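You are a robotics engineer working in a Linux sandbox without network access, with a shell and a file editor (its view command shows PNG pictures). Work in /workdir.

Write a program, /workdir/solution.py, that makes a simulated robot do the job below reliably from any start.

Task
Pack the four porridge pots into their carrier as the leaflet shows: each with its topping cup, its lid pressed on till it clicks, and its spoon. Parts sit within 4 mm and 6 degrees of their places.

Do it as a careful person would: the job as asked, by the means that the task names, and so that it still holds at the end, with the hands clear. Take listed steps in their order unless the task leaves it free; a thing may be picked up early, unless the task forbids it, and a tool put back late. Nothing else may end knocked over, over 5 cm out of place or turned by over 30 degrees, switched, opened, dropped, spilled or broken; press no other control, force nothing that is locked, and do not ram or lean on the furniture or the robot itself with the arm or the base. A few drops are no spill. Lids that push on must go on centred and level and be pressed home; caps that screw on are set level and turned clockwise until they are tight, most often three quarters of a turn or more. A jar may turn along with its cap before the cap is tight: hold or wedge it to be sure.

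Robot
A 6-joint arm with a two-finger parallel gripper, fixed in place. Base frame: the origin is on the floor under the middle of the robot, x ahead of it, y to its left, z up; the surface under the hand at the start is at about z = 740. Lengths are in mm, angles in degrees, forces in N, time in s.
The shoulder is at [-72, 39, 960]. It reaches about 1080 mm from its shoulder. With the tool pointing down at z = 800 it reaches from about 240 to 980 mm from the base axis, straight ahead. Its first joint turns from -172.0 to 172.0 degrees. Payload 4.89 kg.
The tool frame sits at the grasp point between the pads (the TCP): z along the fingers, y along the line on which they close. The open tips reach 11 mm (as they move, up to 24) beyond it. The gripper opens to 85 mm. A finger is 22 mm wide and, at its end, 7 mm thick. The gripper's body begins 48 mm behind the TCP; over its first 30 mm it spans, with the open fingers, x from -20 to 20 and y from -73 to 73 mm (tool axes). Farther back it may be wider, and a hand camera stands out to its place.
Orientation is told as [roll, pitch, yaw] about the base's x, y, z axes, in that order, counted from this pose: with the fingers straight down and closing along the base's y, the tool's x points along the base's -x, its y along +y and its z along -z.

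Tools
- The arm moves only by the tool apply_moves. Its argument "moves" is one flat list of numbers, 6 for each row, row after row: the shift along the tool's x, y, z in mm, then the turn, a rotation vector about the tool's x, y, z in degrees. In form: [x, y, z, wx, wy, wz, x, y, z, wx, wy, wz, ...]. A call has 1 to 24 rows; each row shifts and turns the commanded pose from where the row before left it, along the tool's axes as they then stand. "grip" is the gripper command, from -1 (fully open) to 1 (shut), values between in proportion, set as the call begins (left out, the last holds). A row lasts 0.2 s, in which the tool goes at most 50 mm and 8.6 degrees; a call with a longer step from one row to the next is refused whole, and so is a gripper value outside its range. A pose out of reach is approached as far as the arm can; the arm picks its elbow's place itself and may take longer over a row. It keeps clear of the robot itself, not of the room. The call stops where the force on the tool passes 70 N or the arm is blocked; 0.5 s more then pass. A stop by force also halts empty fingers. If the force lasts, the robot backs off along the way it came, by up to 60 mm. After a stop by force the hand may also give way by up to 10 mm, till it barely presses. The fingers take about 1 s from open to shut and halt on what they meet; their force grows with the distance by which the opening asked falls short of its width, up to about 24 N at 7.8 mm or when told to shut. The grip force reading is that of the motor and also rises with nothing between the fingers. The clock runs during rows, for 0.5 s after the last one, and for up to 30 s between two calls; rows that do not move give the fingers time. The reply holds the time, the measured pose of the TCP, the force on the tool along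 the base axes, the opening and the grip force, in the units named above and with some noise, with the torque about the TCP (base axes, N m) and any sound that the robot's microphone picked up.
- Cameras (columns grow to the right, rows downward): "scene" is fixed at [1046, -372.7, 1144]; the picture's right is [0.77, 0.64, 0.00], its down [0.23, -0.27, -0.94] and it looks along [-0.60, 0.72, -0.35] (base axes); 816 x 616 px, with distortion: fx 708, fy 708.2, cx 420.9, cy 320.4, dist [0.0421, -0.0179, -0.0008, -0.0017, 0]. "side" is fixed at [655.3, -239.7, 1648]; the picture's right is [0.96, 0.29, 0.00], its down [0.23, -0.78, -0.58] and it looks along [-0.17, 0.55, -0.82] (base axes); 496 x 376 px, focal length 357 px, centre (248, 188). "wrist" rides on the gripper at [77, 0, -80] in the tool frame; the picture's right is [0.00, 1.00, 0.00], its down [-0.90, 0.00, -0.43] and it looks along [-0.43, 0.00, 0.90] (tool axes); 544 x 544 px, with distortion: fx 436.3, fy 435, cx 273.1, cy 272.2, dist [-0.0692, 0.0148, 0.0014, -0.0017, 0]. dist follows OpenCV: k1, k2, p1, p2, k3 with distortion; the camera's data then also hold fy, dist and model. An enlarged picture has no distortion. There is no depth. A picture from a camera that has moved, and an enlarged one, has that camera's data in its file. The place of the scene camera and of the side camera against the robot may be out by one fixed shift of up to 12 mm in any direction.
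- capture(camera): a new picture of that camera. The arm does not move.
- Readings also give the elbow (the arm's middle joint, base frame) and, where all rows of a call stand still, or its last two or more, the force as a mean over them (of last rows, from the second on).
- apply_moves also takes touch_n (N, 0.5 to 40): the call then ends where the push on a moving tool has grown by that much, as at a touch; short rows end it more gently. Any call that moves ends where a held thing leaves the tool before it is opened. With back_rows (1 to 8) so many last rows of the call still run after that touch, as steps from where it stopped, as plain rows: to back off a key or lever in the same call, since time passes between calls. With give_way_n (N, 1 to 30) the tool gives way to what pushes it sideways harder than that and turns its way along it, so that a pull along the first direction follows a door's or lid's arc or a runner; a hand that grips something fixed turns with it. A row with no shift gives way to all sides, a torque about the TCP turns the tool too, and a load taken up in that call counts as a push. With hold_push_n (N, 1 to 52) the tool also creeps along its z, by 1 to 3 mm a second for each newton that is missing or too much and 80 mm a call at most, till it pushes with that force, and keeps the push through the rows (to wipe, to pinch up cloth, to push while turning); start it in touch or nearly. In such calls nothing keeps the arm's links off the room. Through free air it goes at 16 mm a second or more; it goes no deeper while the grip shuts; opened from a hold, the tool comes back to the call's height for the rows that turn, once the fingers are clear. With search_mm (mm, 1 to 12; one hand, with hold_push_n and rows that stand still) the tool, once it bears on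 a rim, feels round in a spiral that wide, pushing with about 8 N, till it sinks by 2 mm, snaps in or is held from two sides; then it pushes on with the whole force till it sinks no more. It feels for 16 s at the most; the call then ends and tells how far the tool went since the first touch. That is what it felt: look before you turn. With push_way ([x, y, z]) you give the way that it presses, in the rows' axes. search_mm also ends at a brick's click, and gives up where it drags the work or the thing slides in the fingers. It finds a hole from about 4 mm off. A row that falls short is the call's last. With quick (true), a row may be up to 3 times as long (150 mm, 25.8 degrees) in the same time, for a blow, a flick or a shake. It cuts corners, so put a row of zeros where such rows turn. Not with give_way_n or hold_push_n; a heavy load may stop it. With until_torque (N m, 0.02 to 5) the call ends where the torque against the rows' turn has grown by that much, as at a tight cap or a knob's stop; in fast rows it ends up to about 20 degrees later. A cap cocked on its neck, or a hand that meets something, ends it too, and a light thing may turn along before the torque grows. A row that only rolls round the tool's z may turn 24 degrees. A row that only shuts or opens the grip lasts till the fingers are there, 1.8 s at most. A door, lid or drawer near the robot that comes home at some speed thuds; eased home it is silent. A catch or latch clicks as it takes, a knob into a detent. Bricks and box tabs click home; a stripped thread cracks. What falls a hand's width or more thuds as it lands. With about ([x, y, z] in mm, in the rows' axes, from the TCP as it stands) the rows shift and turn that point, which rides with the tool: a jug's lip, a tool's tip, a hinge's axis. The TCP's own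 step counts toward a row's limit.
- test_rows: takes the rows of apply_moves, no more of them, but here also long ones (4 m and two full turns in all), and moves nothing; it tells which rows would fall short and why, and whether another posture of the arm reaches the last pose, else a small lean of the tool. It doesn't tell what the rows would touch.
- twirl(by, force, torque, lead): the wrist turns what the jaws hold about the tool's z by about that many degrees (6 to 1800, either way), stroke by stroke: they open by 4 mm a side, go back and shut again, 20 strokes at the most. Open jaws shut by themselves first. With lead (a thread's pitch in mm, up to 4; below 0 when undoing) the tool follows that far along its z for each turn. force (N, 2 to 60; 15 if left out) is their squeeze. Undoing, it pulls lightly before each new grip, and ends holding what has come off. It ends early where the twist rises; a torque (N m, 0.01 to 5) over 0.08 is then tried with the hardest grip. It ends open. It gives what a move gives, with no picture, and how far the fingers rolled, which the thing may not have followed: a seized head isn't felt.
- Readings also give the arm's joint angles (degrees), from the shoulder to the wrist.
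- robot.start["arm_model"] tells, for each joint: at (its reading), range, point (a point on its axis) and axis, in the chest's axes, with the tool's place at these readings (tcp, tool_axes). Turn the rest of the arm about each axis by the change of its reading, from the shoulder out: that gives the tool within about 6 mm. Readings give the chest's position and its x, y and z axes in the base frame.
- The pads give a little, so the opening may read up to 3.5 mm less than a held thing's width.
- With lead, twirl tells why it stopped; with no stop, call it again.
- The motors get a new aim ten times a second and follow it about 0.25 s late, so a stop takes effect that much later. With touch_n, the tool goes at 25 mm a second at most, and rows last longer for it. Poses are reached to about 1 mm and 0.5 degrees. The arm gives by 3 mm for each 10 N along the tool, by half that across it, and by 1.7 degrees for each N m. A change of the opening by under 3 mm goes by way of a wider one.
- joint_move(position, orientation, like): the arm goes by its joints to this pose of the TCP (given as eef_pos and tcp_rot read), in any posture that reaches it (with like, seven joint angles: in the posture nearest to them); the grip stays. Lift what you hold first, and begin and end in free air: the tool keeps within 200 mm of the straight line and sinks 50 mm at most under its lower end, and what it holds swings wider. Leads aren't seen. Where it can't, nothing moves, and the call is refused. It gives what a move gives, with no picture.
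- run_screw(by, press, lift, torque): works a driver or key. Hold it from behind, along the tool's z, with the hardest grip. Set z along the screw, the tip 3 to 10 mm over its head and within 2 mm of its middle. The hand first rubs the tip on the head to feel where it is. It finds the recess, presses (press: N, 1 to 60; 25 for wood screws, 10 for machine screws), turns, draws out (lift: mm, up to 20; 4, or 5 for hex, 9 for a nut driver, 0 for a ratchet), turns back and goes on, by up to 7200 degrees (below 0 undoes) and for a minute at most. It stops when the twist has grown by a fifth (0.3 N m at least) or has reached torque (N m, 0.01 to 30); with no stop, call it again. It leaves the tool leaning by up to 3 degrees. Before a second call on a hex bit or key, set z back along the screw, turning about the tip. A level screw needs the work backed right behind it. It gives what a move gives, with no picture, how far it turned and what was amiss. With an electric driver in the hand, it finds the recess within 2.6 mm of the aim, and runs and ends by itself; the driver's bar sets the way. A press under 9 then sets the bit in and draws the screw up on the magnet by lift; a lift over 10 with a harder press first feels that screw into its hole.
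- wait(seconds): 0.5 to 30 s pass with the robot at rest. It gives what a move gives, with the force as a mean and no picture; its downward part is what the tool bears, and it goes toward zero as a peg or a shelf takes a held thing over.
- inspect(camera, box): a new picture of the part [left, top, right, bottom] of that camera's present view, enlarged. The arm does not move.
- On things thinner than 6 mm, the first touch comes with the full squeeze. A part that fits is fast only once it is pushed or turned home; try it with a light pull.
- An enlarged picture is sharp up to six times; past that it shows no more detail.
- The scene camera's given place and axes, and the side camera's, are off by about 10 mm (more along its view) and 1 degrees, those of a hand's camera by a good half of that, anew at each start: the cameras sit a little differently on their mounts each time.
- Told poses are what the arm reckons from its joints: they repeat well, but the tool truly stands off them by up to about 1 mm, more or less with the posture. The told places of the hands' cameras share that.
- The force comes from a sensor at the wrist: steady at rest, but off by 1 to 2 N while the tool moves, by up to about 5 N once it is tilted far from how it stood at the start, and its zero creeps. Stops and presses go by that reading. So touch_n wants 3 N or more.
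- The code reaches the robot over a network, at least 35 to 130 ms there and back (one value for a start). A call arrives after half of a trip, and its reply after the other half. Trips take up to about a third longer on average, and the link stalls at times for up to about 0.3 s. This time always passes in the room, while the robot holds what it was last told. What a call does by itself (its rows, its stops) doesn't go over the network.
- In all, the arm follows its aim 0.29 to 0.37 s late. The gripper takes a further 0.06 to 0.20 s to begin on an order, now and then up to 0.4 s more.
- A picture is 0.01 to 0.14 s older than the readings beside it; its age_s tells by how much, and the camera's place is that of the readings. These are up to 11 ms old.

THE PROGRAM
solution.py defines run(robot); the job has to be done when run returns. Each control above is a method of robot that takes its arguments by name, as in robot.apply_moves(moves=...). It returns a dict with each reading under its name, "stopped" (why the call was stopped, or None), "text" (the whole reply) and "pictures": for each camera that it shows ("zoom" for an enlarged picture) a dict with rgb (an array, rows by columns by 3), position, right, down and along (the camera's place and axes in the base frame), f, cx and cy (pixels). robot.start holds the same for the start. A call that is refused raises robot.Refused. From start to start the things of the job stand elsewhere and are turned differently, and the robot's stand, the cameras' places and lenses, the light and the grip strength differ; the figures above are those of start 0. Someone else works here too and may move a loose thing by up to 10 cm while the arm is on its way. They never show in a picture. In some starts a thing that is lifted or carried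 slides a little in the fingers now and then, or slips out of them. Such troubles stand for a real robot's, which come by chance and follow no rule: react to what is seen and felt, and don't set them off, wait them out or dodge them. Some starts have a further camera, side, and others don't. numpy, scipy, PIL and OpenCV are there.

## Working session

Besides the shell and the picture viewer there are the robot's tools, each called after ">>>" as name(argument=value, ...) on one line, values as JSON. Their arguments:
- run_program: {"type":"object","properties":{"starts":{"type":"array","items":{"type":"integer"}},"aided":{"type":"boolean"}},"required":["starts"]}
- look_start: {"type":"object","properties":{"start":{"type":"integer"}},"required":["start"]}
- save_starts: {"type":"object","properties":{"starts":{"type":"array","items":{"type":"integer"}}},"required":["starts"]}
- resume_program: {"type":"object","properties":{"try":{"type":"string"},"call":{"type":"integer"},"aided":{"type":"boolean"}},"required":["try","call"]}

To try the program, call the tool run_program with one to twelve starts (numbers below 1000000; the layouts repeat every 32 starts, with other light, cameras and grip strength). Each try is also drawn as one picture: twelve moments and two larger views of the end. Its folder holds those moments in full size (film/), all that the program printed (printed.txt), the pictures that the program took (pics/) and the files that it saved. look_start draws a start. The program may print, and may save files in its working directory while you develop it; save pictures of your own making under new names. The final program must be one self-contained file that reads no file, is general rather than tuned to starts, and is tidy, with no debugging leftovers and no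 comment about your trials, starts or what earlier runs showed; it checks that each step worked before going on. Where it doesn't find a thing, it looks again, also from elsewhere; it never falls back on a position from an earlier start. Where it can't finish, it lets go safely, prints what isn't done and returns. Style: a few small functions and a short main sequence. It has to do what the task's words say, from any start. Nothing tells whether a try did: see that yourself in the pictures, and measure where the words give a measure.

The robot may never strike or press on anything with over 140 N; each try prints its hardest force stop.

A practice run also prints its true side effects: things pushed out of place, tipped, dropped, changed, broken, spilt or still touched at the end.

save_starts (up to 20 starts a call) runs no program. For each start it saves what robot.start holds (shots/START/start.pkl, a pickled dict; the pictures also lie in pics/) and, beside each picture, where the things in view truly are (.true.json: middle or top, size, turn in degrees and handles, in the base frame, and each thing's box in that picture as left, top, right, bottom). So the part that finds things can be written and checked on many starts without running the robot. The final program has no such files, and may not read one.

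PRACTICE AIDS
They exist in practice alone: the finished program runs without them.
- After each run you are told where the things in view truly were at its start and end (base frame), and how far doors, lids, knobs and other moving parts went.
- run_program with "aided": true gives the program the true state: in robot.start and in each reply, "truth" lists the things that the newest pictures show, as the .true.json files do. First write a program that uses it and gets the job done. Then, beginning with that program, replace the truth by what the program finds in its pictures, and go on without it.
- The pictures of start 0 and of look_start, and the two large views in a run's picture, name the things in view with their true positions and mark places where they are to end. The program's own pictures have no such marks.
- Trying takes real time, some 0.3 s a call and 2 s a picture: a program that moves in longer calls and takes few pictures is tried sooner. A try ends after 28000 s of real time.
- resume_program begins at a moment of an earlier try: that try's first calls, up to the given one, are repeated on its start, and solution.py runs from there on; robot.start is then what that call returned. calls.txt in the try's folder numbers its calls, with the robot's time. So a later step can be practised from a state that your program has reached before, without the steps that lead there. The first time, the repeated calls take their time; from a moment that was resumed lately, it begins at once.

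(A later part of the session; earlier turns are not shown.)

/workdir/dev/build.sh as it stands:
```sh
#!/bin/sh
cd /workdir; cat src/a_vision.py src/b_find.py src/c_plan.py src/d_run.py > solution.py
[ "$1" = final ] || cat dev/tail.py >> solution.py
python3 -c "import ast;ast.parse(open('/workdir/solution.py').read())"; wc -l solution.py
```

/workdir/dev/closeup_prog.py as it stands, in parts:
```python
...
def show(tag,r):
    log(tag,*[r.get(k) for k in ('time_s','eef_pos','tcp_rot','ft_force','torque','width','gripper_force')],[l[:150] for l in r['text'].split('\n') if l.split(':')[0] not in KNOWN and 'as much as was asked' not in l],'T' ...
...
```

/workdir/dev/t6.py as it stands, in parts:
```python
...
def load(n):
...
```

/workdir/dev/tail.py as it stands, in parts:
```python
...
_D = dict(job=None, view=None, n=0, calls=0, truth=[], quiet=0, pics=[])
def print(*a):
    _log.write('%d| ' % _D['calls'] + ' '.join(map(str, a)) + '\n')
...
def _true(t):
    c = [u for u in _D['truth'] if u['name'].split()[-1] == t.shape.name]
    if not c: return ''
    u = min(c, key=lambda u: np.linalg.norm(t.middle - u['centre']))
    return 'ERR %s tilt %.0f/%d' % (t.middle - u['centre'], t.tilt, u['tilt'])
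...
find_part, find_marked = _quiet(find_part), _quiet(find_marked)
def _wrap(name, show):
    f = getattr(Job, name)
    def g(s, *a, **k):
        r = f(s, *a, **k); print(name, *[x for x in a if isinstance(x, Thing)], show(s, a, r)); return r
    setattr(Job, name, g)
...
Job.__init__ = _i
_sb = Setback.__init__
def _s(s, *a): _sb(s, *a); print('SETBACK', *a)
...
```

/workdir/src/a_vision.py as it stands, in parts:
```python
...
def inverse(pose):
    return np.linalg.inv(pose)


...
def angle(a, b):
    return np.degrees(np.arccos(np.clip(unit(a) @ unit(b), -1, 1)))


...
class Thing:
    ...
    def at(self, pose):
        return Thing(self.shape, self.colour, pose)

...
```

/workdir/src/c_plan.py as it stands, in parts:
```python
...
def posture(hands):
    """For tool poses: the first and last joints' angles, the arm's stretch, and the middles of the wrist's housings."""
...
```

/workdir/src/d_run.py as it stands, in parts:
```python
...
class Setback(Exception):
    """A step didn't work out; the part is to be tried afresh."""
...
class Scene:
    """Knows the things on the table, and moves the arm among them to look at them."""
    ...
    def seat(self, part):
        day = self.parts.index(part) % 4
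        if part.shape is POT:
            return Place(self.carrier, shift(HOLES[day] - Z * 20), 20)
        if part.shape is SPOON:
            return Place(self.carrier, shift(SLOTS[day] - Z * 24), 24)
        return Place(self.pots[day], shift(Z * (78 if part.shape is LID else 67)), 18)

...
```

```bash
cd /workdir && cat src/d_run.py
```

```text
# ---------------------------------------------------------------- the arm

class Setback(Exception):
    """A step didn't work out; the part is to be tried afresh."""


class Arm:
    def __init__(self, robot):
        self.robot, self.reply, self.heard = robot, robot.start, ""
        self.lens = Lens(white_balance([robot.start["pictures"]["scene"]["rgb"]]))
        self.load = self.grip = None

    @property
    def hand(self):
        pose = shift(self.reply["eef_pos"])
        pose[:3, :3] = Rotation.from_euler("xyz", self.reply["tcp_rot"], degrees=True).as_matrix()
        return pose @ DOWN

    @property
    def opening(self):
        return self.reply["width"]

    def follow(self, poses, **options):
        """Go through the tool poses, taking the held part along; tells whether nothing stopped the arm."""
        steps = [inverse(a) @ b for a, b in zip([self.hand, *poses], [*poses, poses[-1]])]
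        rows = np.array([[*step[:3, 3], *Rotation.from_matrix(step[:3, :3]).as_rotvec(degrees=True)] for step in steps])
        rows[abs(rows) < 1e-6] = 0
        for first in range(0, len(rows), 24):
            self.reply = self.robot.apply_moves(moves=rows[first:first + 24].ravel().tolist(), **options)
            self.heard += self.reply["text"].partition("heard:")[2].partition("\n")[0]
            if self.reply["stopped"]:
                break
        stopped = self.reply["stopped"]
        if self.load:
            self.load.pose = self.hand @ self.grip
            if stopped or self.opening < 3:
                self.check_load()
        return not stopped

    def check_load(self):
        self.reply = self.robot.wait(seconds=1.0)
        if self.opening < 3:
            part, self.load = self.load, None
            raise Setback(f"the {part} slipped out of the fingers")

    def glide(self, goal, step=20.0, **options):
        """Go straight to a nearby pose."""
        start = self.hand
        way, rotvec = goal[:3, 3] - start[:3, 3], Rotation.from_matrix((inverse(start) @ goal)[:3, :3]).as_rotvec(degrees=True)
        count = int(max(np.linalg.norm(way) / step, np.linalg.norm(rotvec) / 3)) + 1
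        return self.follow([shift(way * t) @ start @ turn(rotvec * t) for t in np.arange(1, count + 1) / count], **options)

    def back_off(self):
        self.glide(self.hand @ shift(Z * -APPROACH), 12)

    def open_to(self, opening):
        self.reply = self.robot.apply_moves(moves=[0.0] * 6, grip=float(1 - 2 * opening / 85))

    def hold(self, part):
        self.load, self.grip = part, inverse(self.hand) @ part.pose

    def hand_for(self, pose, above=0.0):
        """The tool's pose that brings the held part so far above a pose."""
        return shift(Z * above) @ pose @ inverse(self.grip)

    def release(self):
        self.load = None
        self.open_to(min(self.opening + (7 if self.opening < 20 else 11), 85))
        self.back_off()

    def look(self):
        return View(self.robot.capture(camera="wrist")["pictures"]["wrist"], self.lens, self.hand, self.opening)


def looking_at(place, yaw, distance):
    """The downward tool pose from which the camera has the place in the middle of its picture."""
    return shift(place) @ turn(Z * yaw) @ DOWN @ shift(-np.array([77, 0, -80]) - distance * np.array([-0.43, 0, 0.9]))


def around_base(azimuth, radius):
    return shift(BASE * (1, 1, 0)) @ turn(Z * azimuth) @ shift([radius, 0, 1070]) @ DOWN


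# ---------------------------------------------------------------- what is where

ABOVE_ALL = 880.0
WIDE, NARROW = (14, 10, 6, 4, 3, 2), (6, 4, 3, 2)
SEEN = 0.3


@dataclass
class Place:
    """Where a part can be put: the thing that takes it (None for the table or a tray), the part's pose
    in that thing's frame, and how deep it goes in."""
    host: Thing
    offset: np.ndarray
    depth: float

    @property
    def pose(self):
        return self.host.pose @ self.offset if self.host else self.offset


class Scene:
    """Knows the things on the table, and moves the arm among them to look at them."""

    def __init__(self, arm):
        self.arm, self.carrier, self.fixtures, self.ground = arm, Thing(CARRIER), [], level_ground(ABOVE_ALL)
        self.pots, self.lids, self.spoons = ([Thing(shape, day[0]) for day in DAYS] for shape in (POT, LID, SPOON))
        self.cups = [Thing(PLAIN_CUP if day[1] in ("banana", "chocolate") else CUP, day[1]) for day in DAYS]
        self.parts = self.pots + self.cups + self.lids + self.spoons
        self.packed, self.views = [], {part: [] for part in self.parts}
        self.fan_offsets = cycle([(0, 0), (10, 70), (-10, 30)])

    def others(self, *excluded):
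        return [thing for thing in (self.carrier, *self.fixtures, *self.parts) if thing.pose is not None and thing not in excluded]

    def beneath(self, part):
        """The parts that have to be packed before this one."""
        index = self.parts.index(part)
        return [] if part.shape is SPOON else self.parts[index % 4:index:4]

    def seat(self, part):
        day = self.parts.index(part) % 4
        if part.shape is POT:
            return Place(self.carrier, shift(HOLES[day] - Z * 20), 20)
        if part.shape is SPOON:
            return Place(self.carrier, shift(SLOTS[day] - Z * 24), 24)
        return Place(self.pots[day], shift(Z * (78 if part.shape is LID else 67)), 18)

    def in_seat(self, part):
        """Whether the part is where and how it belongs, as far as pictures can tell."""
        seat = part.at(self.seat(part).pose)
        facing = isinstance(part.shape, Round) or angle(part.pose[:3, 1], seat.pose[:3, 1]) < 20
        return facing and part.tilt < 8 and np.linalg.norm(part.middle - seat.middle) < 4.5

    def travel(self, *goals, opening=None):
        """Go to the first of the tool poses to which there is a free way."""
        arm, obstacles = self.arm, Obstacles(self.ground, self.others(self.arm.load))
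        points = hand_points(arm.opening, opening or arm.opening)
        if arm.load:
            points = np.vstack([points, np.c_[apply(arm.grip, arm.load.shape.hull), np.full(len(arm.load.shape.hull), 2)]])
        poses = next(filter(None, (route(arm.hand, goal, obstacles, points) for goal in goals)), None)
        if poses is None:
            raise Setback("there is no free way")
        arm.follow(poses, **({"grip": 1 - 2 * opening / 85} if opening else {}))
        if np.linalg.norm((arm.hand - poses[-1])[:3, 3]) > 15:
            raise Setback("the arm was stopped on its way")

    def views_from(self, hands):
        views, load = [], self.arm.load
        for hand in hands:
            try:
                self.travel(hand, opening=None if load else 85)
                views.append(self.arm.look())
            except Setback:
                if self.arm.load is not load:
                    raise
        return views

    def views_of(self, place, distance, turns=(0, -60, 60)):
        return self.views_from([looking_at(place, heading(place - BASE) + by, distance) for by in turns])

    def fan(self):
        """Views of the whole table, each time from other spots."""
        middle, (aside, out) = heading(self.carrier.middle - BASE), next(self.fan_offsets)
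        stations = [(by, 440) for by in (-40, -20, 0, 20, 40)] + [(by, 660) for by in (34, 17, 0, -17, -34)]
        side = 1 if heading(self.arm.hand[:3, 3] - BASE) < middle else -1
        return self.views_from([around_base(middle + aside + side * by, radius + out) for by, radius in stations])

    def first_views(self):
        """Views of the carrier that calibrate the camera. The scene camera tells roughly where to look."""
        scene = View(self.arm.robot.start["pictures"]["scene"], Lens(self.arm.lens.tint))
        spots = np.vstack([scene.blobs(colour, TRAY_TOP + 20, 600, 12000) for colour in ("yellow", "green")]) - BASE
        azimuths = [heading(spot) for spot in spots if 350 < np.hypot(*spot[:2]) < 1100] or [heading(self.arm.hand[:3, 3])]
        views = []
        for by, radius in product((0, -20, 20, -40, 40), (560, 440, 680)):
            views += self.views_from([around_base((min(azimuths) + max(azimuths)) / 2 + by, radius)])
            self.carrier.pose = sight_carrier(views[-1]) if views else None
            for turns in ((0, -85, 85), (-45, 45)) if self.carrier.pose is not None else ():
                views += self.views_of(self.carrier.middle, 320, turns)
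                if calibrate(self.carrier, views) > 0.75:
                    return views
        raise Setback("the carrier wasn't found")

    def survey(self):
        """Find the carrier, the leaflet, the walls, the parts and the trays."""
        views = self.first_views() + self.fan()
        self.arm.lens.tint = white_balance([view.rgb for view in views])
        for view in views:
            view.masks.clear()
        fit(self.carrier, views, LEVEL, (4, 3, 2, 2), calibrate=True)
        leaflet = find_marked(LEAFLET, LEAFLET.marks, [day[0] for day in DAYS], views, least=0.5)
        self.fixtures += [Thing(LEAFLET, None, leaflet)] if leaflet is not None else []
        missing = [part for part in self.parts if not self.spot(part, views)]
        if missing:
            views += self.fan()
            for part in missing:
                self.spot(part, views)
        self.ground = map_ground(views)
        self.fixtures += find_trays(self.spoons, views, self.others())

    def spot(self, part, views):
        part.pose = find_part(part, views, self.others(part))
        if part.pose is not None:
            self.views[part] = best_views(part.middle, views)[:3]
        return part.pose is not None

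    def search(self, part):
        """Look for a part around where it last was, then all over the table."""
        last, part.pose = part.pose, None
        if last is not None and self.spot(part, self.views_of(np.r_[apply(last, part.shape.centre)[:2], TRAY_TOP + 30], 330)):
            return
        if not self.spot(part, self.fan()):
            raise Setback(f"the {part} wasn't found")

    def examine(self, part):
        """Look at the part from where the hand is; tells how far off it was thought to be."""
        view, found, others = self.arm.look(), part.at(part.pose), self.others(part)
        fit(found, [view, *self.views[part]], freedom(part), WIDE, others)
        if fit(found.at(found.pose), [view], (1, 1, 1, 1, 1, 1), (4, 3), others) < SEEN:
            return np.inf
        settle(found, view.eye)
        error = np.linalg.norm(found.hull - part.hull, axis=1).max()
        part.pose, self.views[part] = found.pose, [view, *self.views[part]][:4]
        return error

    def move(self, thing, pose):
        """Note a new pose; what is packed goes along with the carrier."""
        for part in self.packed if thing is self.carrier else ():
            part.pose = pose @ inverse(thing.pose) @ part.pose
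        thing.pose = pose

    def search_carrier(self):
        riders = [part.at(inverse(self.carrier.pose) @ part.pose) for part in self.packed]
        for turns in ((0,), (-60, 60), (-120, 120)):
            views = self.views_of(self.carrier.middle, 400, turns)
            pose = find_marked(CARRIER, SLOTS, ["slot"] * 4, views, LEVEL, riders, self.others(self.carrier, *self.packed), 0.5)
            if pose is not None:
                return self.move(self.carrier, pose)
        raise Setback("the carrier wasn't found")

    def sight_host(self, host, view, reaches):
        """Measure anew the thing that takes a part; tells whether it is about where it was."""
        if host is None:
            return True
        if host.shape is POT:
            self.sight_host(self.carrier, view, reaches)
        found = host.at(host.pose)
        seen = fit(found, [view], (3, 3, 0.01, 0.01, 0.01, 2), reaches, self.others(host)) > SEEN + 0.1
        if seen:
            self.move(host, found.pose)
        return seen

    def sight_load(self, view, reaches):
        """Measure how the part sits in the fingers: it can slide along the pads and turn between them."""
        part, across = self.arm.load, abs(self.arm.grip[1, :3])
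        fit(part, [view], np.r_[2.5 - 1.8 * across, 0.8 + 3 * across], reaches, self.others(part))
        self.arm.hold(part)

    def confirm(self, part):
        """Tell whether the part is seen in its seat, from where the hand is or else from all round."""
        view, found = self.arm.look(), part.at(self.seat(part).pose)
        self.sight_host(self.seat(part).host, view, NARROW)
        support = fit(found, [view], (2, 2, 1, 3, 3, 2), WIDE[1:], self.others(part))
        part.pose = found.pose
        if support < SEEN or not self.in_seat(part):
            self.search(part)
        return self.in_seat(part)


# ---------------------------------------------------------------- handling

def parking_places(scene, part, obstacles):
    """Places where the part can be put down to be gripped anew."""
    places = []
    for spot in parking_spots(obstacles, [thing for thing in scene.others() if thing.shape is not LEAFLET], part.middle):
        ways = tipped([90], 8, (90, -90)) if part.shape is SPOON else tipped([0], 1) + tipped([88], 8)
        places += [Place(None, rested(part.at(turn(Z * heading(spot - BASE)) @ way), spot), 6) for way in ways]
    for holder in scene.fixtures if part.shape is SPOON else ():
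        if holder.shape is HOLDER and all(np.linalg.norm(spoon.middle - holder.middle) > 60 for spoon in scene.others(part, holder, *scene.fixtures)):
            places += [Place(holder, turn(Z * by), 20) for by in (0, 180)]
    return places


def plan(scene, part):
    """The next step toward the part's seat: the grasp, the part's spin for it, and the place to bring it to."""
    obstacles, current, places = Obstacles(scene.ground, scene.others(part)), scene.arm.hand, [scene.seat(part)]
    takes, take_spins = grasp_costs(part.shape, part.pose, obstacles, current)
    around_seat = Obstacles(scene.ground, scene.others(part, *scene.beneath(part)))
    puts = [grasp_costs(part.shape, places[0].pose, around_seat, current, placing=True)]
    if not np.isfinite(takes + puts[0][0]).any() and np.isfinite(takes).any():
        places += parking_places(scene, part, obstacles)
        puts += [grasp_costs(part.shape, place.pose, obstacles, current) for place in places[1:]]
    step = next_step(takes, np.array([costs for costs, _ in puts]))
    if step is None:
        raise Setback(f"the {part} can't be reached")
    where, how = step
    place = Place(places[where].host, places[where].offset @ puts[where][1][how], places[where].depth)
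    return grasps(part.shape)[how], take_spins[how], place


def approach(scene, part):
    """Bring the open hand before the part, with the part seen where it is thought to be; tells the grasp and the place."""
    for _ in range(4):
        grasp, spin, place = plan(scene, part)
        part.pose = part.pose @ spin
        scene.travel(part.pose @ grasp.tool @ shift(Z * -APPROACH), opening=grasp.opening)
        error = scene.examine(part)
        if error < 5:
            return grasp, place
        if error == np.inf:
            scene.search(part)
    raise Setback(f"the {part} wasn't seen clearly")


def take(scene, part, grasp):
    """Close the fingers on the part and lift it."""
    arm = scene.arm
    if not arm.glide(part.pose @ grasp.tool, 5, touch_n=5) or scene.examine(part) > 4:
        arm.back_off()
        raise Setback(f"the {part} wasn't between the fingers")
    if np.linalg.norm((part.pose @ grasp.tool - arm.hand)[:3, 3]) > 1:
        arm.glide(part.pose @ grasp.tool, 2, touch_n=5)
    arm.open_to(0)
    if abs(arm.opening - grasp.width) > 3:
        arm.release()
        raise Setback(f"the grip on the {part} failed")
    off_centre = (inverse(arm.hand) @ part.pose @ grasp.tool)[1, 3]
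    part.pose, scene.views[part] = shift(-off_centre * arm.hand[:3, 1]) @ part.pose, []
    arm.hold(part)
    arm.glide(shift(Z * 35) @ arm.hand, 10)


def hover(scene, place):
    """Bring the held part over the place, with both in sight."""
    arm = scene.arm
    for _ in range(3):
        low = arm.hand_for(place.pose, place.depth + 25)
        high = shift(Z * max(ABOVE_ALL - place.pose[2, 3] - place.depth - 25, 0) * bool(place.host)) @ low
        scene.travel(shift(-25 * unit(high[:3, 0] * (1, 1, 0))) @ high, high, low)
        view = arm.look()
        scene.sight_load(view, WIDE)
        if scene.sight_host(place.host, view, WIDE[1:]):
            return
        scene.search_carrier()
    raise Setback(f"the place for the {arm.load} wasn't seen clearly")


def lower(scene, place):
    """Lower the held part into the place, trying a little to each side if it meets the rim; tells whether it went in."""
    arm = scene.arm
    arm.glide(arm.hand_for(place.pose, (arm.load.pose - place.pose)[2, 3]))
    arm.glide(arm.hand_for(place.pose, place.depth + 7), 5, touch_n=5)
    for nudge in (0 * X, 0 * X, X, -X, Y, -Y):
        view = arm.look()
        scene.sight_load(view, NARROW)
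        if not scene.sight_host(place.host, view, NARROW):
            break
        goal = place.pose @ shift(1.2 * nudge)
        arm.glide(arm.hand_for(goal, place.depth + 3), 2, touch_n=5)
        arm.glide(arm.hand_for(goal, -4), 1.5, touch_n=7 if place.host else 4)
        if place.host is None or (arm.load.pose - goal)[2, 3] < 4:
            return True
        arm.glide(arm.hand_for(goal, place.depth + 7), 5)
    return False


def put(scene, place):
    for _ in range(2):
        hover(scene, place)
        if lower(scene, place):
            return scene.arm.release()
    raise Setback(f"the {scene.arm.load} didn't go in")


def press_home(scene, lid):
    """Press a lid that hasn't clicked with the shut fingertips."""
    arm = scene.arm
    top = shift(apply(lid.pose, Z * (LID.height + tip_length(0)))) @ turn(Z * heading(-arm.hand[:3, 0])) @ DOWN
    scene.travel(shift(Z * 25) @ top, opening=1)
    arm.glide(shift(Z * -14) @ top, 1.5, touch_n=25)
    arm.back_off()
    if "snap" not in arm.heard:
        raise Setback(f"the {lid} didn't click")


def pack(scene, part):
    """Bring a part to its seat, with new grips on the way where it lies badly."""
    if part.pose is None:
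        scene.search(part)
    for _ in range(6):
        grasp, place = approach(scene, part)
        scene.origin = Place(None, part.pose, 20)
        take(scene, part, grasp)
        scene.arm.heard = ""
        put(scene, place)
        if place.host is scene.seat(part).host:
            if part.shape is LID and "snap" not in scene.arm.heard:
                press_home(scene, part)
            if scene.confirm(part):
                return scene.packed.append(part)
        else:
            scene.search(part)
    raise Setback(f"the {part} didn't get to its place")


def attempt(scene, part):
    """Try a few times to pack a part. After a setback a held part goes back to where it was taken from."""
    for _ in range(3):
        try:
            if scene.arm.load:
                put(scene, scene.origin)
            return pack(scene, part)
        except Setback as setback:
            print(f"Setback: {setback}.")
    if scene.arm.load:
        put(scene, scene.origin)


def run(robot):
    scene = Scene(Arm(robot))
    try:
        scene.survey()
        for step in (scene.pots, scene.cups, scene.lids, scene.spoons):
            for part in sorted(step, key=lambda part: part.pose is None or part.tilt > 30) * 2:
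                if part not in scene.packed and all(earlier in scene.packed for earlier in scene.beneath(part)):
                    attempt(scene, part)
        scene.views_of(scene.carrier.middle, 400, (0,))
    except Setback as setback:
        print(f"Setback: {setback}.")
    for part in scene.parts:
        if part not in scene.packed:
            print(f"Not done: the {part} isn't packed.")
```

```bash
cd /workdir && python3 - <<'E'
s=open('dev/tail.py').read()
a=s.index("def _wrap(name, show):"); b=s.index("_sb = Setback.__init__")
new='''def _wrap(name, show, owner=None):
    f = getattr(owner, name) if owner else globals()[name]
    def g(s, *a, **k):
        t0 = time.process_time(); r = f(s, *a, **k)
        print(name, *[x for x in a if isinstance(x, Thing)], show(s, a, r), 'cpu %.1f' % (time.process_time() - t0)); return r
    if owner: setattr(owner, name, g)
    else: globals()[name] = g
def _plan(s, a, r):
    g, spin, place = r; h1, h2 = a[0].pose @ spin @ g.tool, place.pose @ g.tool
    return 'lean %.0f w %.0f slant %.0f/%.0f roll %.0f/%.0f stretch %.0f/%.0f to %s tilt %.0f' % (angle(g.tool[:3, 2], -Z), g.width, angle(h1[:3, 2], -Z), angle(h2[:3, 2], -Z), posture(h1)[1], posture(h2)[1], posture(h1)[2], posture(h2)[2], place.host and place.host.shape.name, a[0].at(place.pose).tilt)
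_wrap('plan', _plan)
_wrap('spot', lambda s, a, r: r and '%s tilt %.0f %s' % (a[0].middle, a[0].tilt, _true(a[0])), Scene)
_wrap('lower', lambda s, a, r: '%s off %s' % (r, (inverse(a[0].pose) @ s.arm.load.pose)[:3, 3]))
_wrap('confirm', lambda s, a, r: '%s off %s tilt %.1f' % (r, a[0].middle - a[0].at(s.seat(a[0]).pose).middle, a[0].tilt), Scene)
_wrap('examine', lambda s, a, r: '%.1f' % r, Scene)
_wrap('press_home', lambda s, a, r: '')
_wrap('search_carrier', lambda s, a, r: s.carrier.middle, Scene)
_wrap('survey', lambda s, a, r: 'lens %s fixtures %s' % (s.arm.lens.error[:3, 3], ' '.join(f.shape.name[0] for f in s.fixtures)), Scene)
_init = Scene.__init__
def _i(s, arm): _D['job'] = s; _init(s, arm)
Scene.__init__ = _i
'''
open('dev/tail.py','w').write(s[:a]+new+s[b:])
E
sed -i 's/self.fan_offsets = cycle(\[(0, 0), (10, 70), (-10, 30)\])/self.fan_offsets, self.origin = cycle([(0, 0), (10, 70), (-10, 30)]), None/' src/d_run.py
sh dev/build.sh; cat dev/sum.sh; cat dev/data.py
```

```text
1347 solution.py
#!/bin/sh
for d in /workdir/runs/$1_start*; do echo "== $(basename $d)"; grep -E "SETBACK|END|CRASH|Error|park |stopped|short|leaves|left the" $d/log.txt | cut -c1-${2:-150} | sed 's/ SETBACK//' | head -${3:-14}; done
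import pickle,glob,sys,numpy as np,cv2
sys.path.insert(0,'/workdir/dev')
from mont import mont
def load_src(*names):
    import types
    m=types.ModuleType('sol'); sys.modules['sol']=m
    exec(compile('\n'.join(open(f'/workdir/src/{n}.py').read() for n in names),'sol','exec'),m.__dict__); return m
def hand_of(S,r):
    p=S.shift(r['eef_pos']); p[:3,:3]=S.Rotation.from_euler('xyz',r['tcp_rot'],degrees=True).as_matrix()@np.diag([-1.,1,-1]); return p
def survey(S,f):
    st,out=pickle.load(open(f,'rb'))
    lens=S.Lens(S.white_balance([o['pic']['rgb'] for o in out]))
    T=list(st['truth'])
    for o in out:
        for t in o['truth']:
            if not any(u['name']==t['name'] and np.linalg.norm(np.array(u['centre'])-t['centre'])<5 for u in T): T.append(t)
    return st,T,[S.View(o['pic'],lens,hand_of(S,o['move']),o['move']['width']) for o in out]
def draw(S,view,things,k=2,box=None):
    im=cv2.resize(view.rgb[...,::-1].copy(),None,fx=k,fy=k,interpolation=cv2.INTER_CUBIC)
    im[cv2.resize(view.free,None,fx=k,fy=k)<.5]//=2
    for t in things:
        if t.pose is None: continue
        P,N,pol=S.contour(t,view,[o for o in things if o is not t and o.pose is not None])
        if not len(P): continue
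        for (u,v),p in zip(view.project(S.apply(t.pose,P)),pol):
            cv2.circle(im,(int((u+.5)*k*16-8),int((v+.5)*k*16-8)),14,(255,0,255) if p else (255,255,0),-1,cv2.LINE_AA,4)
    return im
def calibrated(S,n):
    st,T,V=survey(S,f'/workdir/runs/009_start{n}/data.pkl'); t=[t for t in T if 'carrier' in t['name']][0]
    c=S.Thing(S.CARRIER,None,S.shift([*t['centre'][:2],740])@S.turn(S.Z*t['yaw']))
    S.fit(c,V[-2:],[20,20,.01,.01,.01,5],(24,16,12,8,6,4),calibrate=True)
    S.fit(c,V,[20,20,.01,.01,.01,5],(6,4,3,2,2),calibrate=True)
    return st,T,V,c
STARTS=(32,33,34,37,39,40,41,42,43,44,47,48)
def replay(S,folder):
    """views of a dev run, each with .n (call), .truth, .things"""
    import json,os
    looks=pickle.load(open(f'{folder}/looks.pkl','rb'))
    files=[f for f in sorted(glob.glob(f'{folder}/pics/*_wrist.png'),key=lambda f:int(os.path.basename(f).split('_')[0]))][1:]
    lens=S.Lens(looks[-1]['tint']); lens.error=looks[-1]['error']
    def get(n):
        k=[l['n'] for l in looks].index(n); l=looks[k]
        pic=json.load(open(files[k][:-3]+'json')); pic['rgb']=cv2.imread(files[k])[...,::-1].copy()
        v=S.View(pic,lens,l['hand'],l['opening']); v.n=n; v.truth=l['truth']; v.things=l['things']; return v
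    return [l['n'] for l in looks],get
def thing_named(S,name,pose=None):
    c,s=name.split(); sh=getattr(S,s.upper())
    if c in('banana','chocolate'): sh=S.PLAIN_CUP
    return S.Thing(sh,None if c=='None' else c,pose)
def things_of(S,v): return [thing_named(S,n,p) for n,p in v.things]
```

>>> run_program(starts=[1,2,7,9], aided=true)

```text
start 1: the program ran to its end; ended at 593 s after 278 calls; force stops 0; side effects: none; picture: runs/017_start1/film.png
truly, at the start (base frame, mm): pot carrier middle [583.0, 562.0, 756.0], turned 49.0 degrees; porridge pot middle [348.0, 791.0, 792.0], turned -151.0 degrees; hazelnut cup middle [481.0, 773.0, 764.0], turned -135.0 degrees; porridge spoon middle [297.0, 644.0, 804.0], turned -39.0 degrees; porridge pot middle [260.0, 850.0, 792.0], turned 150.0 degrees; chocolate cup middle [837.0, 220.0, 764.0], turned -131.0 degrees; porridge spoon middle [219.0, 707.0, 804.0], turned -39.0 degrees; porridge pot middle [314.0, 971.0, 787.0], turned -104.0 degrees; raspberry cup middle [386.0, 885.0, 764.0], turned -3.0 degrees; porridge spoon middle [683.0, 276.0, 804.0], turned -47.0 degrees; porridge pot middle [472.0, 622.0, 782.0], turned 35.0 degrees; banana cup middle [582.0, 361.0, 754.0], turned -151.0 degrees; porridge spoon middle [752.0, 203.0, 804.0], turned -47.0 degrees; pot lid middle [690.0, 426.0, 750.0], turned -164.0 degrees; pot lid middle [772.0, 130.0, 755.0], turned -94.0 degrees; pot lid middle [955.0, 482.0, 750.0], turned 160.0 degrees
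truly, at the end (base frame, mm): pot carrier middle [583.0, 562.0, 756.0], turned 49.0 degrees; porridge pot middle [498.0, 482.0, 796.0], turned -172.0 degrees; hazelnut cup middle [498.0, 483.0, 834.0], turned -145.0 degrees; porridge spoon middle [297.0, 644.0, 804.0], turned -39.0 degrees; porridge pot middle [547.0, 542.0, 796.0], turned 123.0 degrees; chocolate cup middle [547.0, 542.0, 834.0], turned -101.0 degrees; porridge spoon middle [586.0, 508.0, 803.0], turned 49.0 degrees; porridge pot middle [598.0, 601.0, 796.0], turned -164.0 degrees; raspberry cup middle [598.0, 601.0, 834.0], turned -54.0 degrees; porridge spoon middle [637.0, 567.0, 803.0], turned 49.0 degrees; porridge pot middle [649.0, 660.0, 796.0], turned 25.0 degrees; banana cup middle [649.0, 660.0, 834.0], turned -131.0 degrees; porridge spoon middle [752.0, 203.0, 804.0], turned -47.0 degrees; pot lid middle [498.0, 482.0, 841.0], turned -115.0 degrees; pot lid middle [547.0, 542.0, 841.0], turned -55.0 degrees; pot lid middle [598.0, 601.0, 841.0], turned 169.0 degrees

start 2: the program ran to its end; ended at 802 s after 368 calls; force stops 0; side effects: none; picture: runs/017_start2/film.png
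truly, at the start (base frame, mm): pot carrier middle [550.0, 538.0, 756.0], turned 22.0 degrees; porridge pot middle [231.0, 542.0, 782.0], turned -167.0 degrees; hazelnut cup middle [232.0, 800.0, 764.0], turned 6.0 degrees; porridge spoon middle [216.0, 648.0, 804.0], turned -52.0 degrees; porridge pot middle [224.0, 962.0, 767.0], turned -141.0 degrees; chocolate cup middle [749.0, 234.0, 764.0], turned 70.0 degrees; porridge spoon middle [153.0, 726.0, 804.0], turned -52.0 degrees; porridge pot middle [386.0, 920.0, 787.0], turned -156.0 degrees; raspberry cup middle [424.0, 652.0, 754.0], turned -127.0 degrees; porridge spoon middle [602.0, 288.0, 804.0], turned -45.0 degrees; porridge pot middle [390.0, 747.0, 792.0], turned -8.0 degrees; banana cup middle [698.0, 446.0, 764.0], turned 104.0 degrees; porridge spoon middle [672.0, 217.0, 804.0], turned -45.0 degrees; pot lid middle [913.0, 324.0, 755.0], turned -86.0 degrees; pot lid middle [786.0, 505.0, 759.0], turned -63.0 degrees; pot lid middle [841.0, 409.0, 760.0], turned -166.0 degrees
truly, at the end (base frame, mm): pot carrier middle [550.0, 538.0, 756.0], turned 22.0 degrees; porridge pot middle [435.0, 507.0, 796.0], turned 176.0 degrees; hazelnut cup middle [435.0, 507.0, 834.0], turned -22.0 degrees; porridge spoon middle [455.0, 457.0, 803.0], turned 22.0 degrees; porridge pot middle [508.0, 536.0, 796.0], turned -74.0 degrees; chocolate cup middle [508.0, 536.0, 834.0], turned 102.0 degrees; porridge spoon middle [153.0, 726.0, 804.0], turned -52.0 degrees; porridge pot middle [581.0, 564.0, 796.0], turned -160.0 degrees; raspberry cup middle [581.0, 564.0, 834.0], turned -135.0 degrees; porridge spoon middle [601.0, 288.0, 804.0], turned -45.0 degrees; porridge pot middle [653.0, 594.0, 796.0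], turned -76.0 degrees; banana cup middle [652.0, 594.0, 834.0], turned 116.0 degrees; porridge spoon middle [672.0, 546.0, 803.0], turned 22.0 degrees; pot lid middle [435.0, 507.0, 841.0], turned -64.0 degrees; pot lid middle [508.0, 536.0, 841.0], turned 47.0 degrees; pot lid middle [581.0, 564.0, 841.0], turned -144.0 degrees

start 7: the program ran to its end; ended at 749 s after 354 calls; force stops 0; side effects: none; picture: runs/017_start7/film.png
truly, at the start (base frame, mm): pot carrier middle [520.0, 475.0, 756.0], turned -125.0 degrees; porridge pot middle [345.0, 665.0, 792.0], turned 59.0 degrees; hazelnut cup middle [152.0, 587.0, 754.0], turned -138.0 degrees; porridge spoon middle [248.0, 588.0, 804.0], turned -45.0 degrees; porridge pot middle [264.0, 484.0, 782.0], turned -12.0 degrees; chocolate cup middle [571.0, 322.0, 754.0], turned 167.0 degrees; porridge spoon middle [177.0, 659.0, 804.0], turned -45.0 degrees; porridge pot middle [225.0, 909.0, 767.0], turned -140.0 degrees; raspberry cup middle [171.0, 770.0, 759.0], turned 56.0 degrees; porridge spoon middle [602.0, 217.0, 804.0], turned -45.0 degrees; porridge pot middle [403.0, 599.0, 782.0], turned -56.0 degrees; banana cup middle [808.0, 333.0, 764.0], turned -63.0 degrees; porridge spoon middle [672.0, 146.0, 804.0], turned -45.0 degrees; pot lid middle [874.0, 402.0, 750.0], turned 39.0 degrees; pot lid middle [757.0, 248.0, 760.0], turned 118.0 degrees; pot lid middle [891.0, 250.0, 757.0], turned -11.0 degrees
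truly, at the end (base frame, mm): pot carrier middle [520.0, 475.0, 756.0], turned -125.0 degrees; porridge pot middle [599.0, 561.0, 796.0], turned 24.0 degrees; hazelnut cup middle [599.0, 561.0, 834.0], turned -146.0 degrees; porridge spoon middle [557.0, 591.0, 803.0], turned -127.0 degrees; porridge pot middle [555.0, 499.0, 796.0], turned -28.0 degrees; chocolate cup middle [556.0, 499.0, 834.0], turned 172.0 degrees; porridge spoon middle [177.0, 659.0, 804.0], turned -45.0 degrees; porridge pot middle [509.0, 434.0, 796.0], turned 146.0 degrees; raspberry cup middle [509.0, 434.0, 834.0], turned 11.0 degrees; porridge spoon middle [468.0, 463.0, 803.0], turned -128.0 degrees; porridge pot middle [464.0, 372.0, 796.0], turned -82.0 degrees; banana cup middle [464.0, 372.0, 834.0], turned -49.0 degrees; porridge spoon middle [423.0, 399.0, 803.0], turned -127.0 degrees; pot lid middle [599.0, 561.0, 841.0], turned 63.0 degrees; pot lid middle [555.0, 499.0, 841.0], turned 142.0 degrees; pot lid middle [509.0, 434.0, 841.0], turned 96.0 degrees

start 9: the program ran to its end; ended at 775 s after 369 calls; force stops 0; side effects: none; picture: runs/017_start9/film.png
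truly, at the start (base frame, mm): pot carrier middle [451.0, 423.0, 756.0], turned 41.0 degrees; porridge pot middle [160.0, 692.0, 782.0], turned 113.0 degrees; hazelnut cup middle [501.0, 267.0, 754.0], turned 88.0 degrees; porridge spoon middle [248.0, 500.0, 804.0], turned -45.0 degrees; porridge pot middle [278.0, 738.0, 792.0], turned -28.0 degrees; chocolate cup middle [611.0, 68.0, 754.0], turned 125.0 degrees; porridge spoon middle [177.0, 571.0, 804.0], turned -45.0 degrees; porridge pot middle [299.0, 568.0, 792.0], turned -10.0 degrees; raspberry cup middle [207.0, 465.0, 754.0], turned -165.0 degrees; porridge spoon middle [602.0, 146.0, 804.0], turned -45.0 degrees; porridge pot middle [420.0, 829.0, 767.0], turned 138.0 degrees; banana cup middle [695.0, 442.0, 754.0], turned -136.0 degrees; porridge spoon middle [672.0, 76.0, 804.0], turned -45.0 degrees; pot lid middle [760.0, 210.0, 760.0], turned -46.0 degrees; pot lid middle [899.0, 154.0, 750.0], turned 103.0 degrees; pot lid middle [810.0, 72.0, 750.0], turned 172.0 degrees
truly, at the end (base frame, mm): pot carrier middle [451.0, 423.0, 756.0], turned 41.0 degrees; porridge pot middle [354.0, 358.0, 796.0], turned 74.0 degrees; hazelnut cup middle [354.0, 358.0, 834.0], turned 99.0 degrees; porridge spoon middle [386.0, 318.0, 803.0], turned 41.0 degrees; porridge pot middle [412.0, 407.0, 796.0], turned -57.0 degrees; chocolate cup middle [412.0, 407.0, 834.0], turned -26.0 degrees; porridge spoon middle [177.0, 571.0, 804.0], turned -45.0 degrees; porridge pot middle [471.0, 460.0, 796.0], turned -30.0 degrees; raspberry cup middle [471.0, 460.0, 834.0], turned 97.0 degrees; porridge spoon middle [504.0, 420.0, 803.0], turned 40.0 degrees; porridge pot middle [530.0, 511.0, 796.0], turned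 -144.0 degrees; banana cup middle [531.0, 511.0, 834.0], turned -115.0 degrees; porridge spoon middle [562.0, 471.0, 803.0], turned 41.0 degrees; pot lid middle [354.0, 358.0, 841.0], turned -25.0 degrees; pot lid middle [412.0, 407.0, 841.0], turned 64.0 degrees; pot lid middle [471.0, 460.0, 841.0], turned -67.0 degrees
```

```bash
cd /workdir && sh dev/sum.sh 017 150 30
```

```text
== 017_start1
242| the red spoon can't be reached
242| the red spoon can't be reached
242| the red spoon can't be reached
276| the blue spoon can't be reached
276| the blue spoon can't be reached
276| the blue spoon can't be reached
276| the red spoon can't be reached
276| the red spoon can't be reached
276| the red spoon can't be reached
276| the blue spoon can't be reached
276| the blue spoon can't be reached
276| the blue spoon can't be reached
278| END packed 14 cpu 85
== 017_start2
262| the place for the yellow lid wasn't seen clearly
344| the yellow spoon can't be reached
344| the yellow spoon can't be reached
344| the yellow spoon can't be reached
344| the green spoon can't be reached
344| the green spoon can't be reached
344| the green spoon can't be reached
366| the yellow spoon can't be reached
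366| the yellow spoon can't be reached
366| the yellow spoon can't be reached
366| the green spoon can't be reached
366| the green spoon can't be reached
366| the green spoon can't be reached
368| END packed 14 cpu 94
== 017_start7
128|    mv {} [592.2, 580.7, 934.6] F [-0.1, -0.1, -0.3] w 0.0 stopped in row 19: the held thing left the tool; the commanded pose is now the measured
129| the hazelnut cup slipped out of the fingers
161|    mv {} [547.5, 521.9, 920.3] F [-0.3, -0.1, -0.2] w 10.7 stopped in row 13: the held thing left the tool; the commanded pose is now the measure
162| the chocolate cup slipped out of the fingers
309| the yellow spoon can't be reached
309| the yellow spoon can't be reached
309| the yellow spoon can't be reached
309| the green spoon can't be reached
309| the green spoon can't be reached
309| the green spoon can't be reached
330| the yellow spoon can't be reached
330| the yellow spoon can't be reached
330| the yellow spoon can't be reached
354| END packed 15 cpu 83
== 017_start9
283| the yellow spoon can't be reached
283| the yellow spoon can't be reached
283| the yellow spoon can't be reached
331| the place for the blue spoon wasn't seen clearly
349| the blue spoon wasn't between the fingers
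367| the yellow spoon can't be reached
367| the yellow spoon can't be reached
367| the yellow spoon can't be reached
369| END packed 15 cpu 67
```

```bash
cd /workdir && grep -vE "^[0-9]+\|    (fit|mv)" runs/017_start1/log.txt | cut -c1-170 | head -40; grep -n "spoon" runs/017_start1/log.txt | tail -50 | cut -c1-170
```

```text
29| spot red pot [349.1 789.4 793.1] tilt 0 ERR [ 1.1 -1.6  1.1] tilt 0/0 cpu 0.6
29| spot yellow pot [261.5 847.9 793.3] tilt 0 ERR [ 1.5 -2.1  1.3] tilt 0/0 cpu 0.5
29| spot green pot [314.5 969.2 787.5] tilt 15 ERR [ 0.5 -1.8  0.5] tilt 15/15 cpu 0.4
29| spot blue pot [472.4 620.7 782.4] tilt 0 ERR [ 0.4 -1.3  0.4] tilt 0/0 cpu 0.7
29| spot hazelnut cup [481.6 771.6 763.9] tilt 1 ERR [ 0.6 -1.4 -0.1] tilt 1/0 cpu 0.5
29| spot chocolate cup [838.1 219.7 763.7] tilt 2 ERR [ 1.1 -0.3 -0.3] tilt 2/0 cpu 0.5
29| spot raspberry cup [387.1 884.1 763. ] tilt 3 ERR [ 1.1 -0.9 -1. ] tilt 3/0 cpu 0.2
29| spot banana cup [583.1 360.3 754.3] tilt 2 ERR [ 1.1 -0.7  0.3] tilt 2/0 cpu 0.5
29| spot red lid [691.2 425.2 750.2] tilt 0 ERR [ 1.2 -0.8  0.2] tilt 0/0 cpu 0.2
29| spot yellow lid [772.3 129.1 755.1] tilt 10 ERR [ 0.3 -0.9  0.1] tilt 10/11 cpu 0.3
29| spot green lid [954.  481.  750.8] tilt 0 ERR [-1.  -1.   0.8] tilt 0/0 cpu 0.2
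29| spot blue lid [856.4 333.9 760.1] tilt 0 ERR [ -98.6 -148.1   10.1] tilt 0/0 cpu 0.2
29| spot red spoon [297.1 642.1 804.5] tilt 1 ERR [ 0.1 -1.9  0.5] tilt 1/0 cpu 1.1
29| spot yellow spoon [219.7 705.6 804.5] tilt 0 ERR [ 0.7 -1.4  0.5] tilt 0/0 cpu 0.6
29| spot green spoon [683.4 274.5 804.5] tilt 0 ERR [ 0.4 -1.5  0.5] tilt 0/0 cpu 0.6
29| spot blue spoon [752.1 201.6 804.5] tilt 0 ERR [ 0.1 -1.4  0.5] tilt 0/0 cpu 0.4
29| survey lens [-0.4 -2.5 -9.2] fixtures l t t t t h h h h cpu 12.3
29| plan red pot lean 0 w 57 slant 0/0 roll -9/-14 stretch 739/549 to carrier tilt 0 cpu 0.2
32| examine red pot 0.8 cpu 0.2
34| examine red pot 0.3 cpu 0.2
45| lower True off [-0.4 -0.3  0. ] cpu 0.1
48| confirm red pot True off [ 0.2 -0.5  0.1] tilt 0.1 cpu 0.1
48| plan yellow pot lean 0 w 57 slant 0/0 roll -12/-12 stretch 770/627 to carrier tilt 0 cpu 0.3
50| examine yellow pot 1.1 cpu 0.2
52| examine yellow pot 0.1 cpu 0.2
63| lower True off [0.3 0.1 0.2] cpu 0.2
66| confirm yellow pot True off [0.2 0.4 0.1] tilt 0.1 cpu 0.1
66| plan green pot lean 35 w 57 slant 30/35 roll -16/19 stretch 793/588 to carrier tilt 0 cpu 0.3
68| examine green pot 0.7 cpu 0.1
70| examine green pot 0.3 cpu 0.1
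81| lower True off [0.7 0.8 0.2] cpu 0.1
84| confirm green pot True off [0.2 0.4 0. ] tilt 0.1 cpu 0.1
84| plan blue pot lean 0 w 57 slant 0/0 roll 16/20 stretch 642/782 to carrier tilt 0 cpu 0.2
86| examine blue pot 0.2 cpu 0.2
88| examine blue pot 0.1 cpu 0.2
98| lower True off [ 0.  -0.2  0.4] cpu 0.2
101| confirm blue pot True off [ 0.3 -0.2 -0.3] tilt 0.2 cpu 0.1
101| plan hazelnut cup lean 0 w 52 slant 1/0 roll 23/16 stretch 776/555 to pot tilt 0 cpu 0.3
103| examine hazelnut cup 0.6 cpu 0.1
105| examine hazelnut cup 0.2 cpu 0.1
18:29| spot green spoon [683.4 274.5 804.5] tilt 0 ERR [ 0.4 -1.5  0.5] tilt 0/0 cpu 0.6
19:29| spot blue spoon [752.1 201.6 804.5] tilt 0 ERR [ 0.1 -1.4  0.5] tilt 0/0 cpu 0.4
314:242| SETBACK the red spoon can't be reached
315:242| Setback: the red spoon can't be reached.
316:242| SETBACK the red spoon can't be reached
317:242| Setback: the red spoon can't be reached.
318:242| SETBACK the red spoon can't be reached
319:242| Setback: the red spoon can't be reached.
320:242| plan yellow spoon lean 12 w 6 slant 12/12 roll 102/-15 stretch 602/692 to carrier tilt 0 cpu 0.2
321:244|    fit yellow spoon 4 0.76 by [-0.  0. -0.] 1.0 ERR [ 0.7 -1.4  0.5] tilt 0/0
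322:244|    fit yellow spoon 1 0.58 by [ 0.  -0.2  0. ] 0.4 ERR [ 0.8 -1.5  0.5] tilt 0/0
323:244| examine yellow spoon 0.3 cpu 0.1
325:246|    fit yellow spoon 5 0.73 by [-0.  -0.1 -0. ] 0.6 ERR [ 0.7 -1.4  0.5] tilt 0/0
326:246|    fit yellow spoon 1 0.58 by [-0.3  0.1 -0. ] 0.3 ERR [ 0.4 -1.3  0.5] tilt 0/0
327:246| examine yellow spoon 0.3 cpu 0.1
329:250|    fit yellow spoon 1 0.70 by [ 1.  -0.  -0.1] 0.3 ERR [2.2 0.3 0.6] tilt 0/0
332:253|    fit yellow spoon 1 0.61 by [-0.2 -0.  -0.4] 0.2 ERR [ 1.6 -0.5 -0. ] tilt 0/1
339:259|    fit yellow spoon 1 0.62 by [ 0.5 -0.5  0. ] 1.4 ERR [ 1.6 -1.4  0.5] tilt 1/0
340:259| confirm yellow spoon True off [ 0.2 -0.4  0. ] tilt 0.8 cpu 0.1
341:259| plan green spoon lean 0 w 6 slant 0/0 roll 61/-15 stretch 586/711 to carrier tilt 0 cpu 0.2
342:261|    fit green spoon 4 0.69 by [ 0.1  0.1 -0. ] 1.1 ERR [ 0.5 -1.4  0.5] tilt 0/0
343:261|    fit green spoon 1 0.53 by [-0.3  0.2 -0.1] 0.2 ERR [ 0.2 -1.2  0.4] tilt 0/0
344:261| examine green spoon 0.4 cpu 0.1
346:263|    fit green spoon 5 0.69 by [-0.2 -0.2 -0. ] 0.8 ERR [ 0.3 -1.6  0.5] tilt 0/0
347:263|    fit green spoon 1 0.67 by [-0.2 -0.1  0. ] 0.2 ERR [ 0.1 -1.7  0.5] tilt 0/0
348:263| examine green spoon 0.6 cpu 0.1
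350:267|    fit green spoon 1 0.53 by [ 0.8 -0.4 -0. ] 0.6 ERR [2.6 0.  0.2] tilt 1/0
353:270|    fit green spoon 1 0.50 by [ 0.1 -0.  -0.1] 0.2 ERR [ 2.4 -0.2 -0. ] tilt 0/1
360:276|    fit green spoon 1 0.44 by [ 0.7 -0.2  0.1] 0.7 ERR [ 1.9 -1.2  0.6] tilt 0/0
361:276| confirm green spoon True off [ 0.8 -0.   0.1] tilt 0.4 cpu 0.1
362:276| SETBACK the blue spoon can't be reached
363:276| Setback: the blue spoon can't be reached.
364:276| SETBACK the blue spoon can't be reached
365:276| Setback: the blue spoon can't be reached.
366:276| SETBACK the blue spoon can't be reached
367:276| Setback: the blue spoon can't be reached.
368:276| SETBACK the red spoon can't be reached
369:276| Setback: the red spoon can't be reached.
370:276| SETBACK the red spoon can't be reached
371:276| Setback: the red spoon can't be reached.
372:276| SETBACK the red spoon can't be reached
373:276| Setback: the red spoon can't be reached.
374:276| SETBACK the blue spoon can't be reached
375:276| Setback: the blue spoon can't be reached.
376:276| SETBACK the blue spoon can't be reached
377:276| Setback: the blue spoon can't be reached.
378:276| SETBACK the blue spoon can't be reached
379:276| Setback: the blue spoon can't be reached.
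380:278| Not done: the red spoon isn't packed.
381:278| Not done: the blue spoon isn't packed.
```

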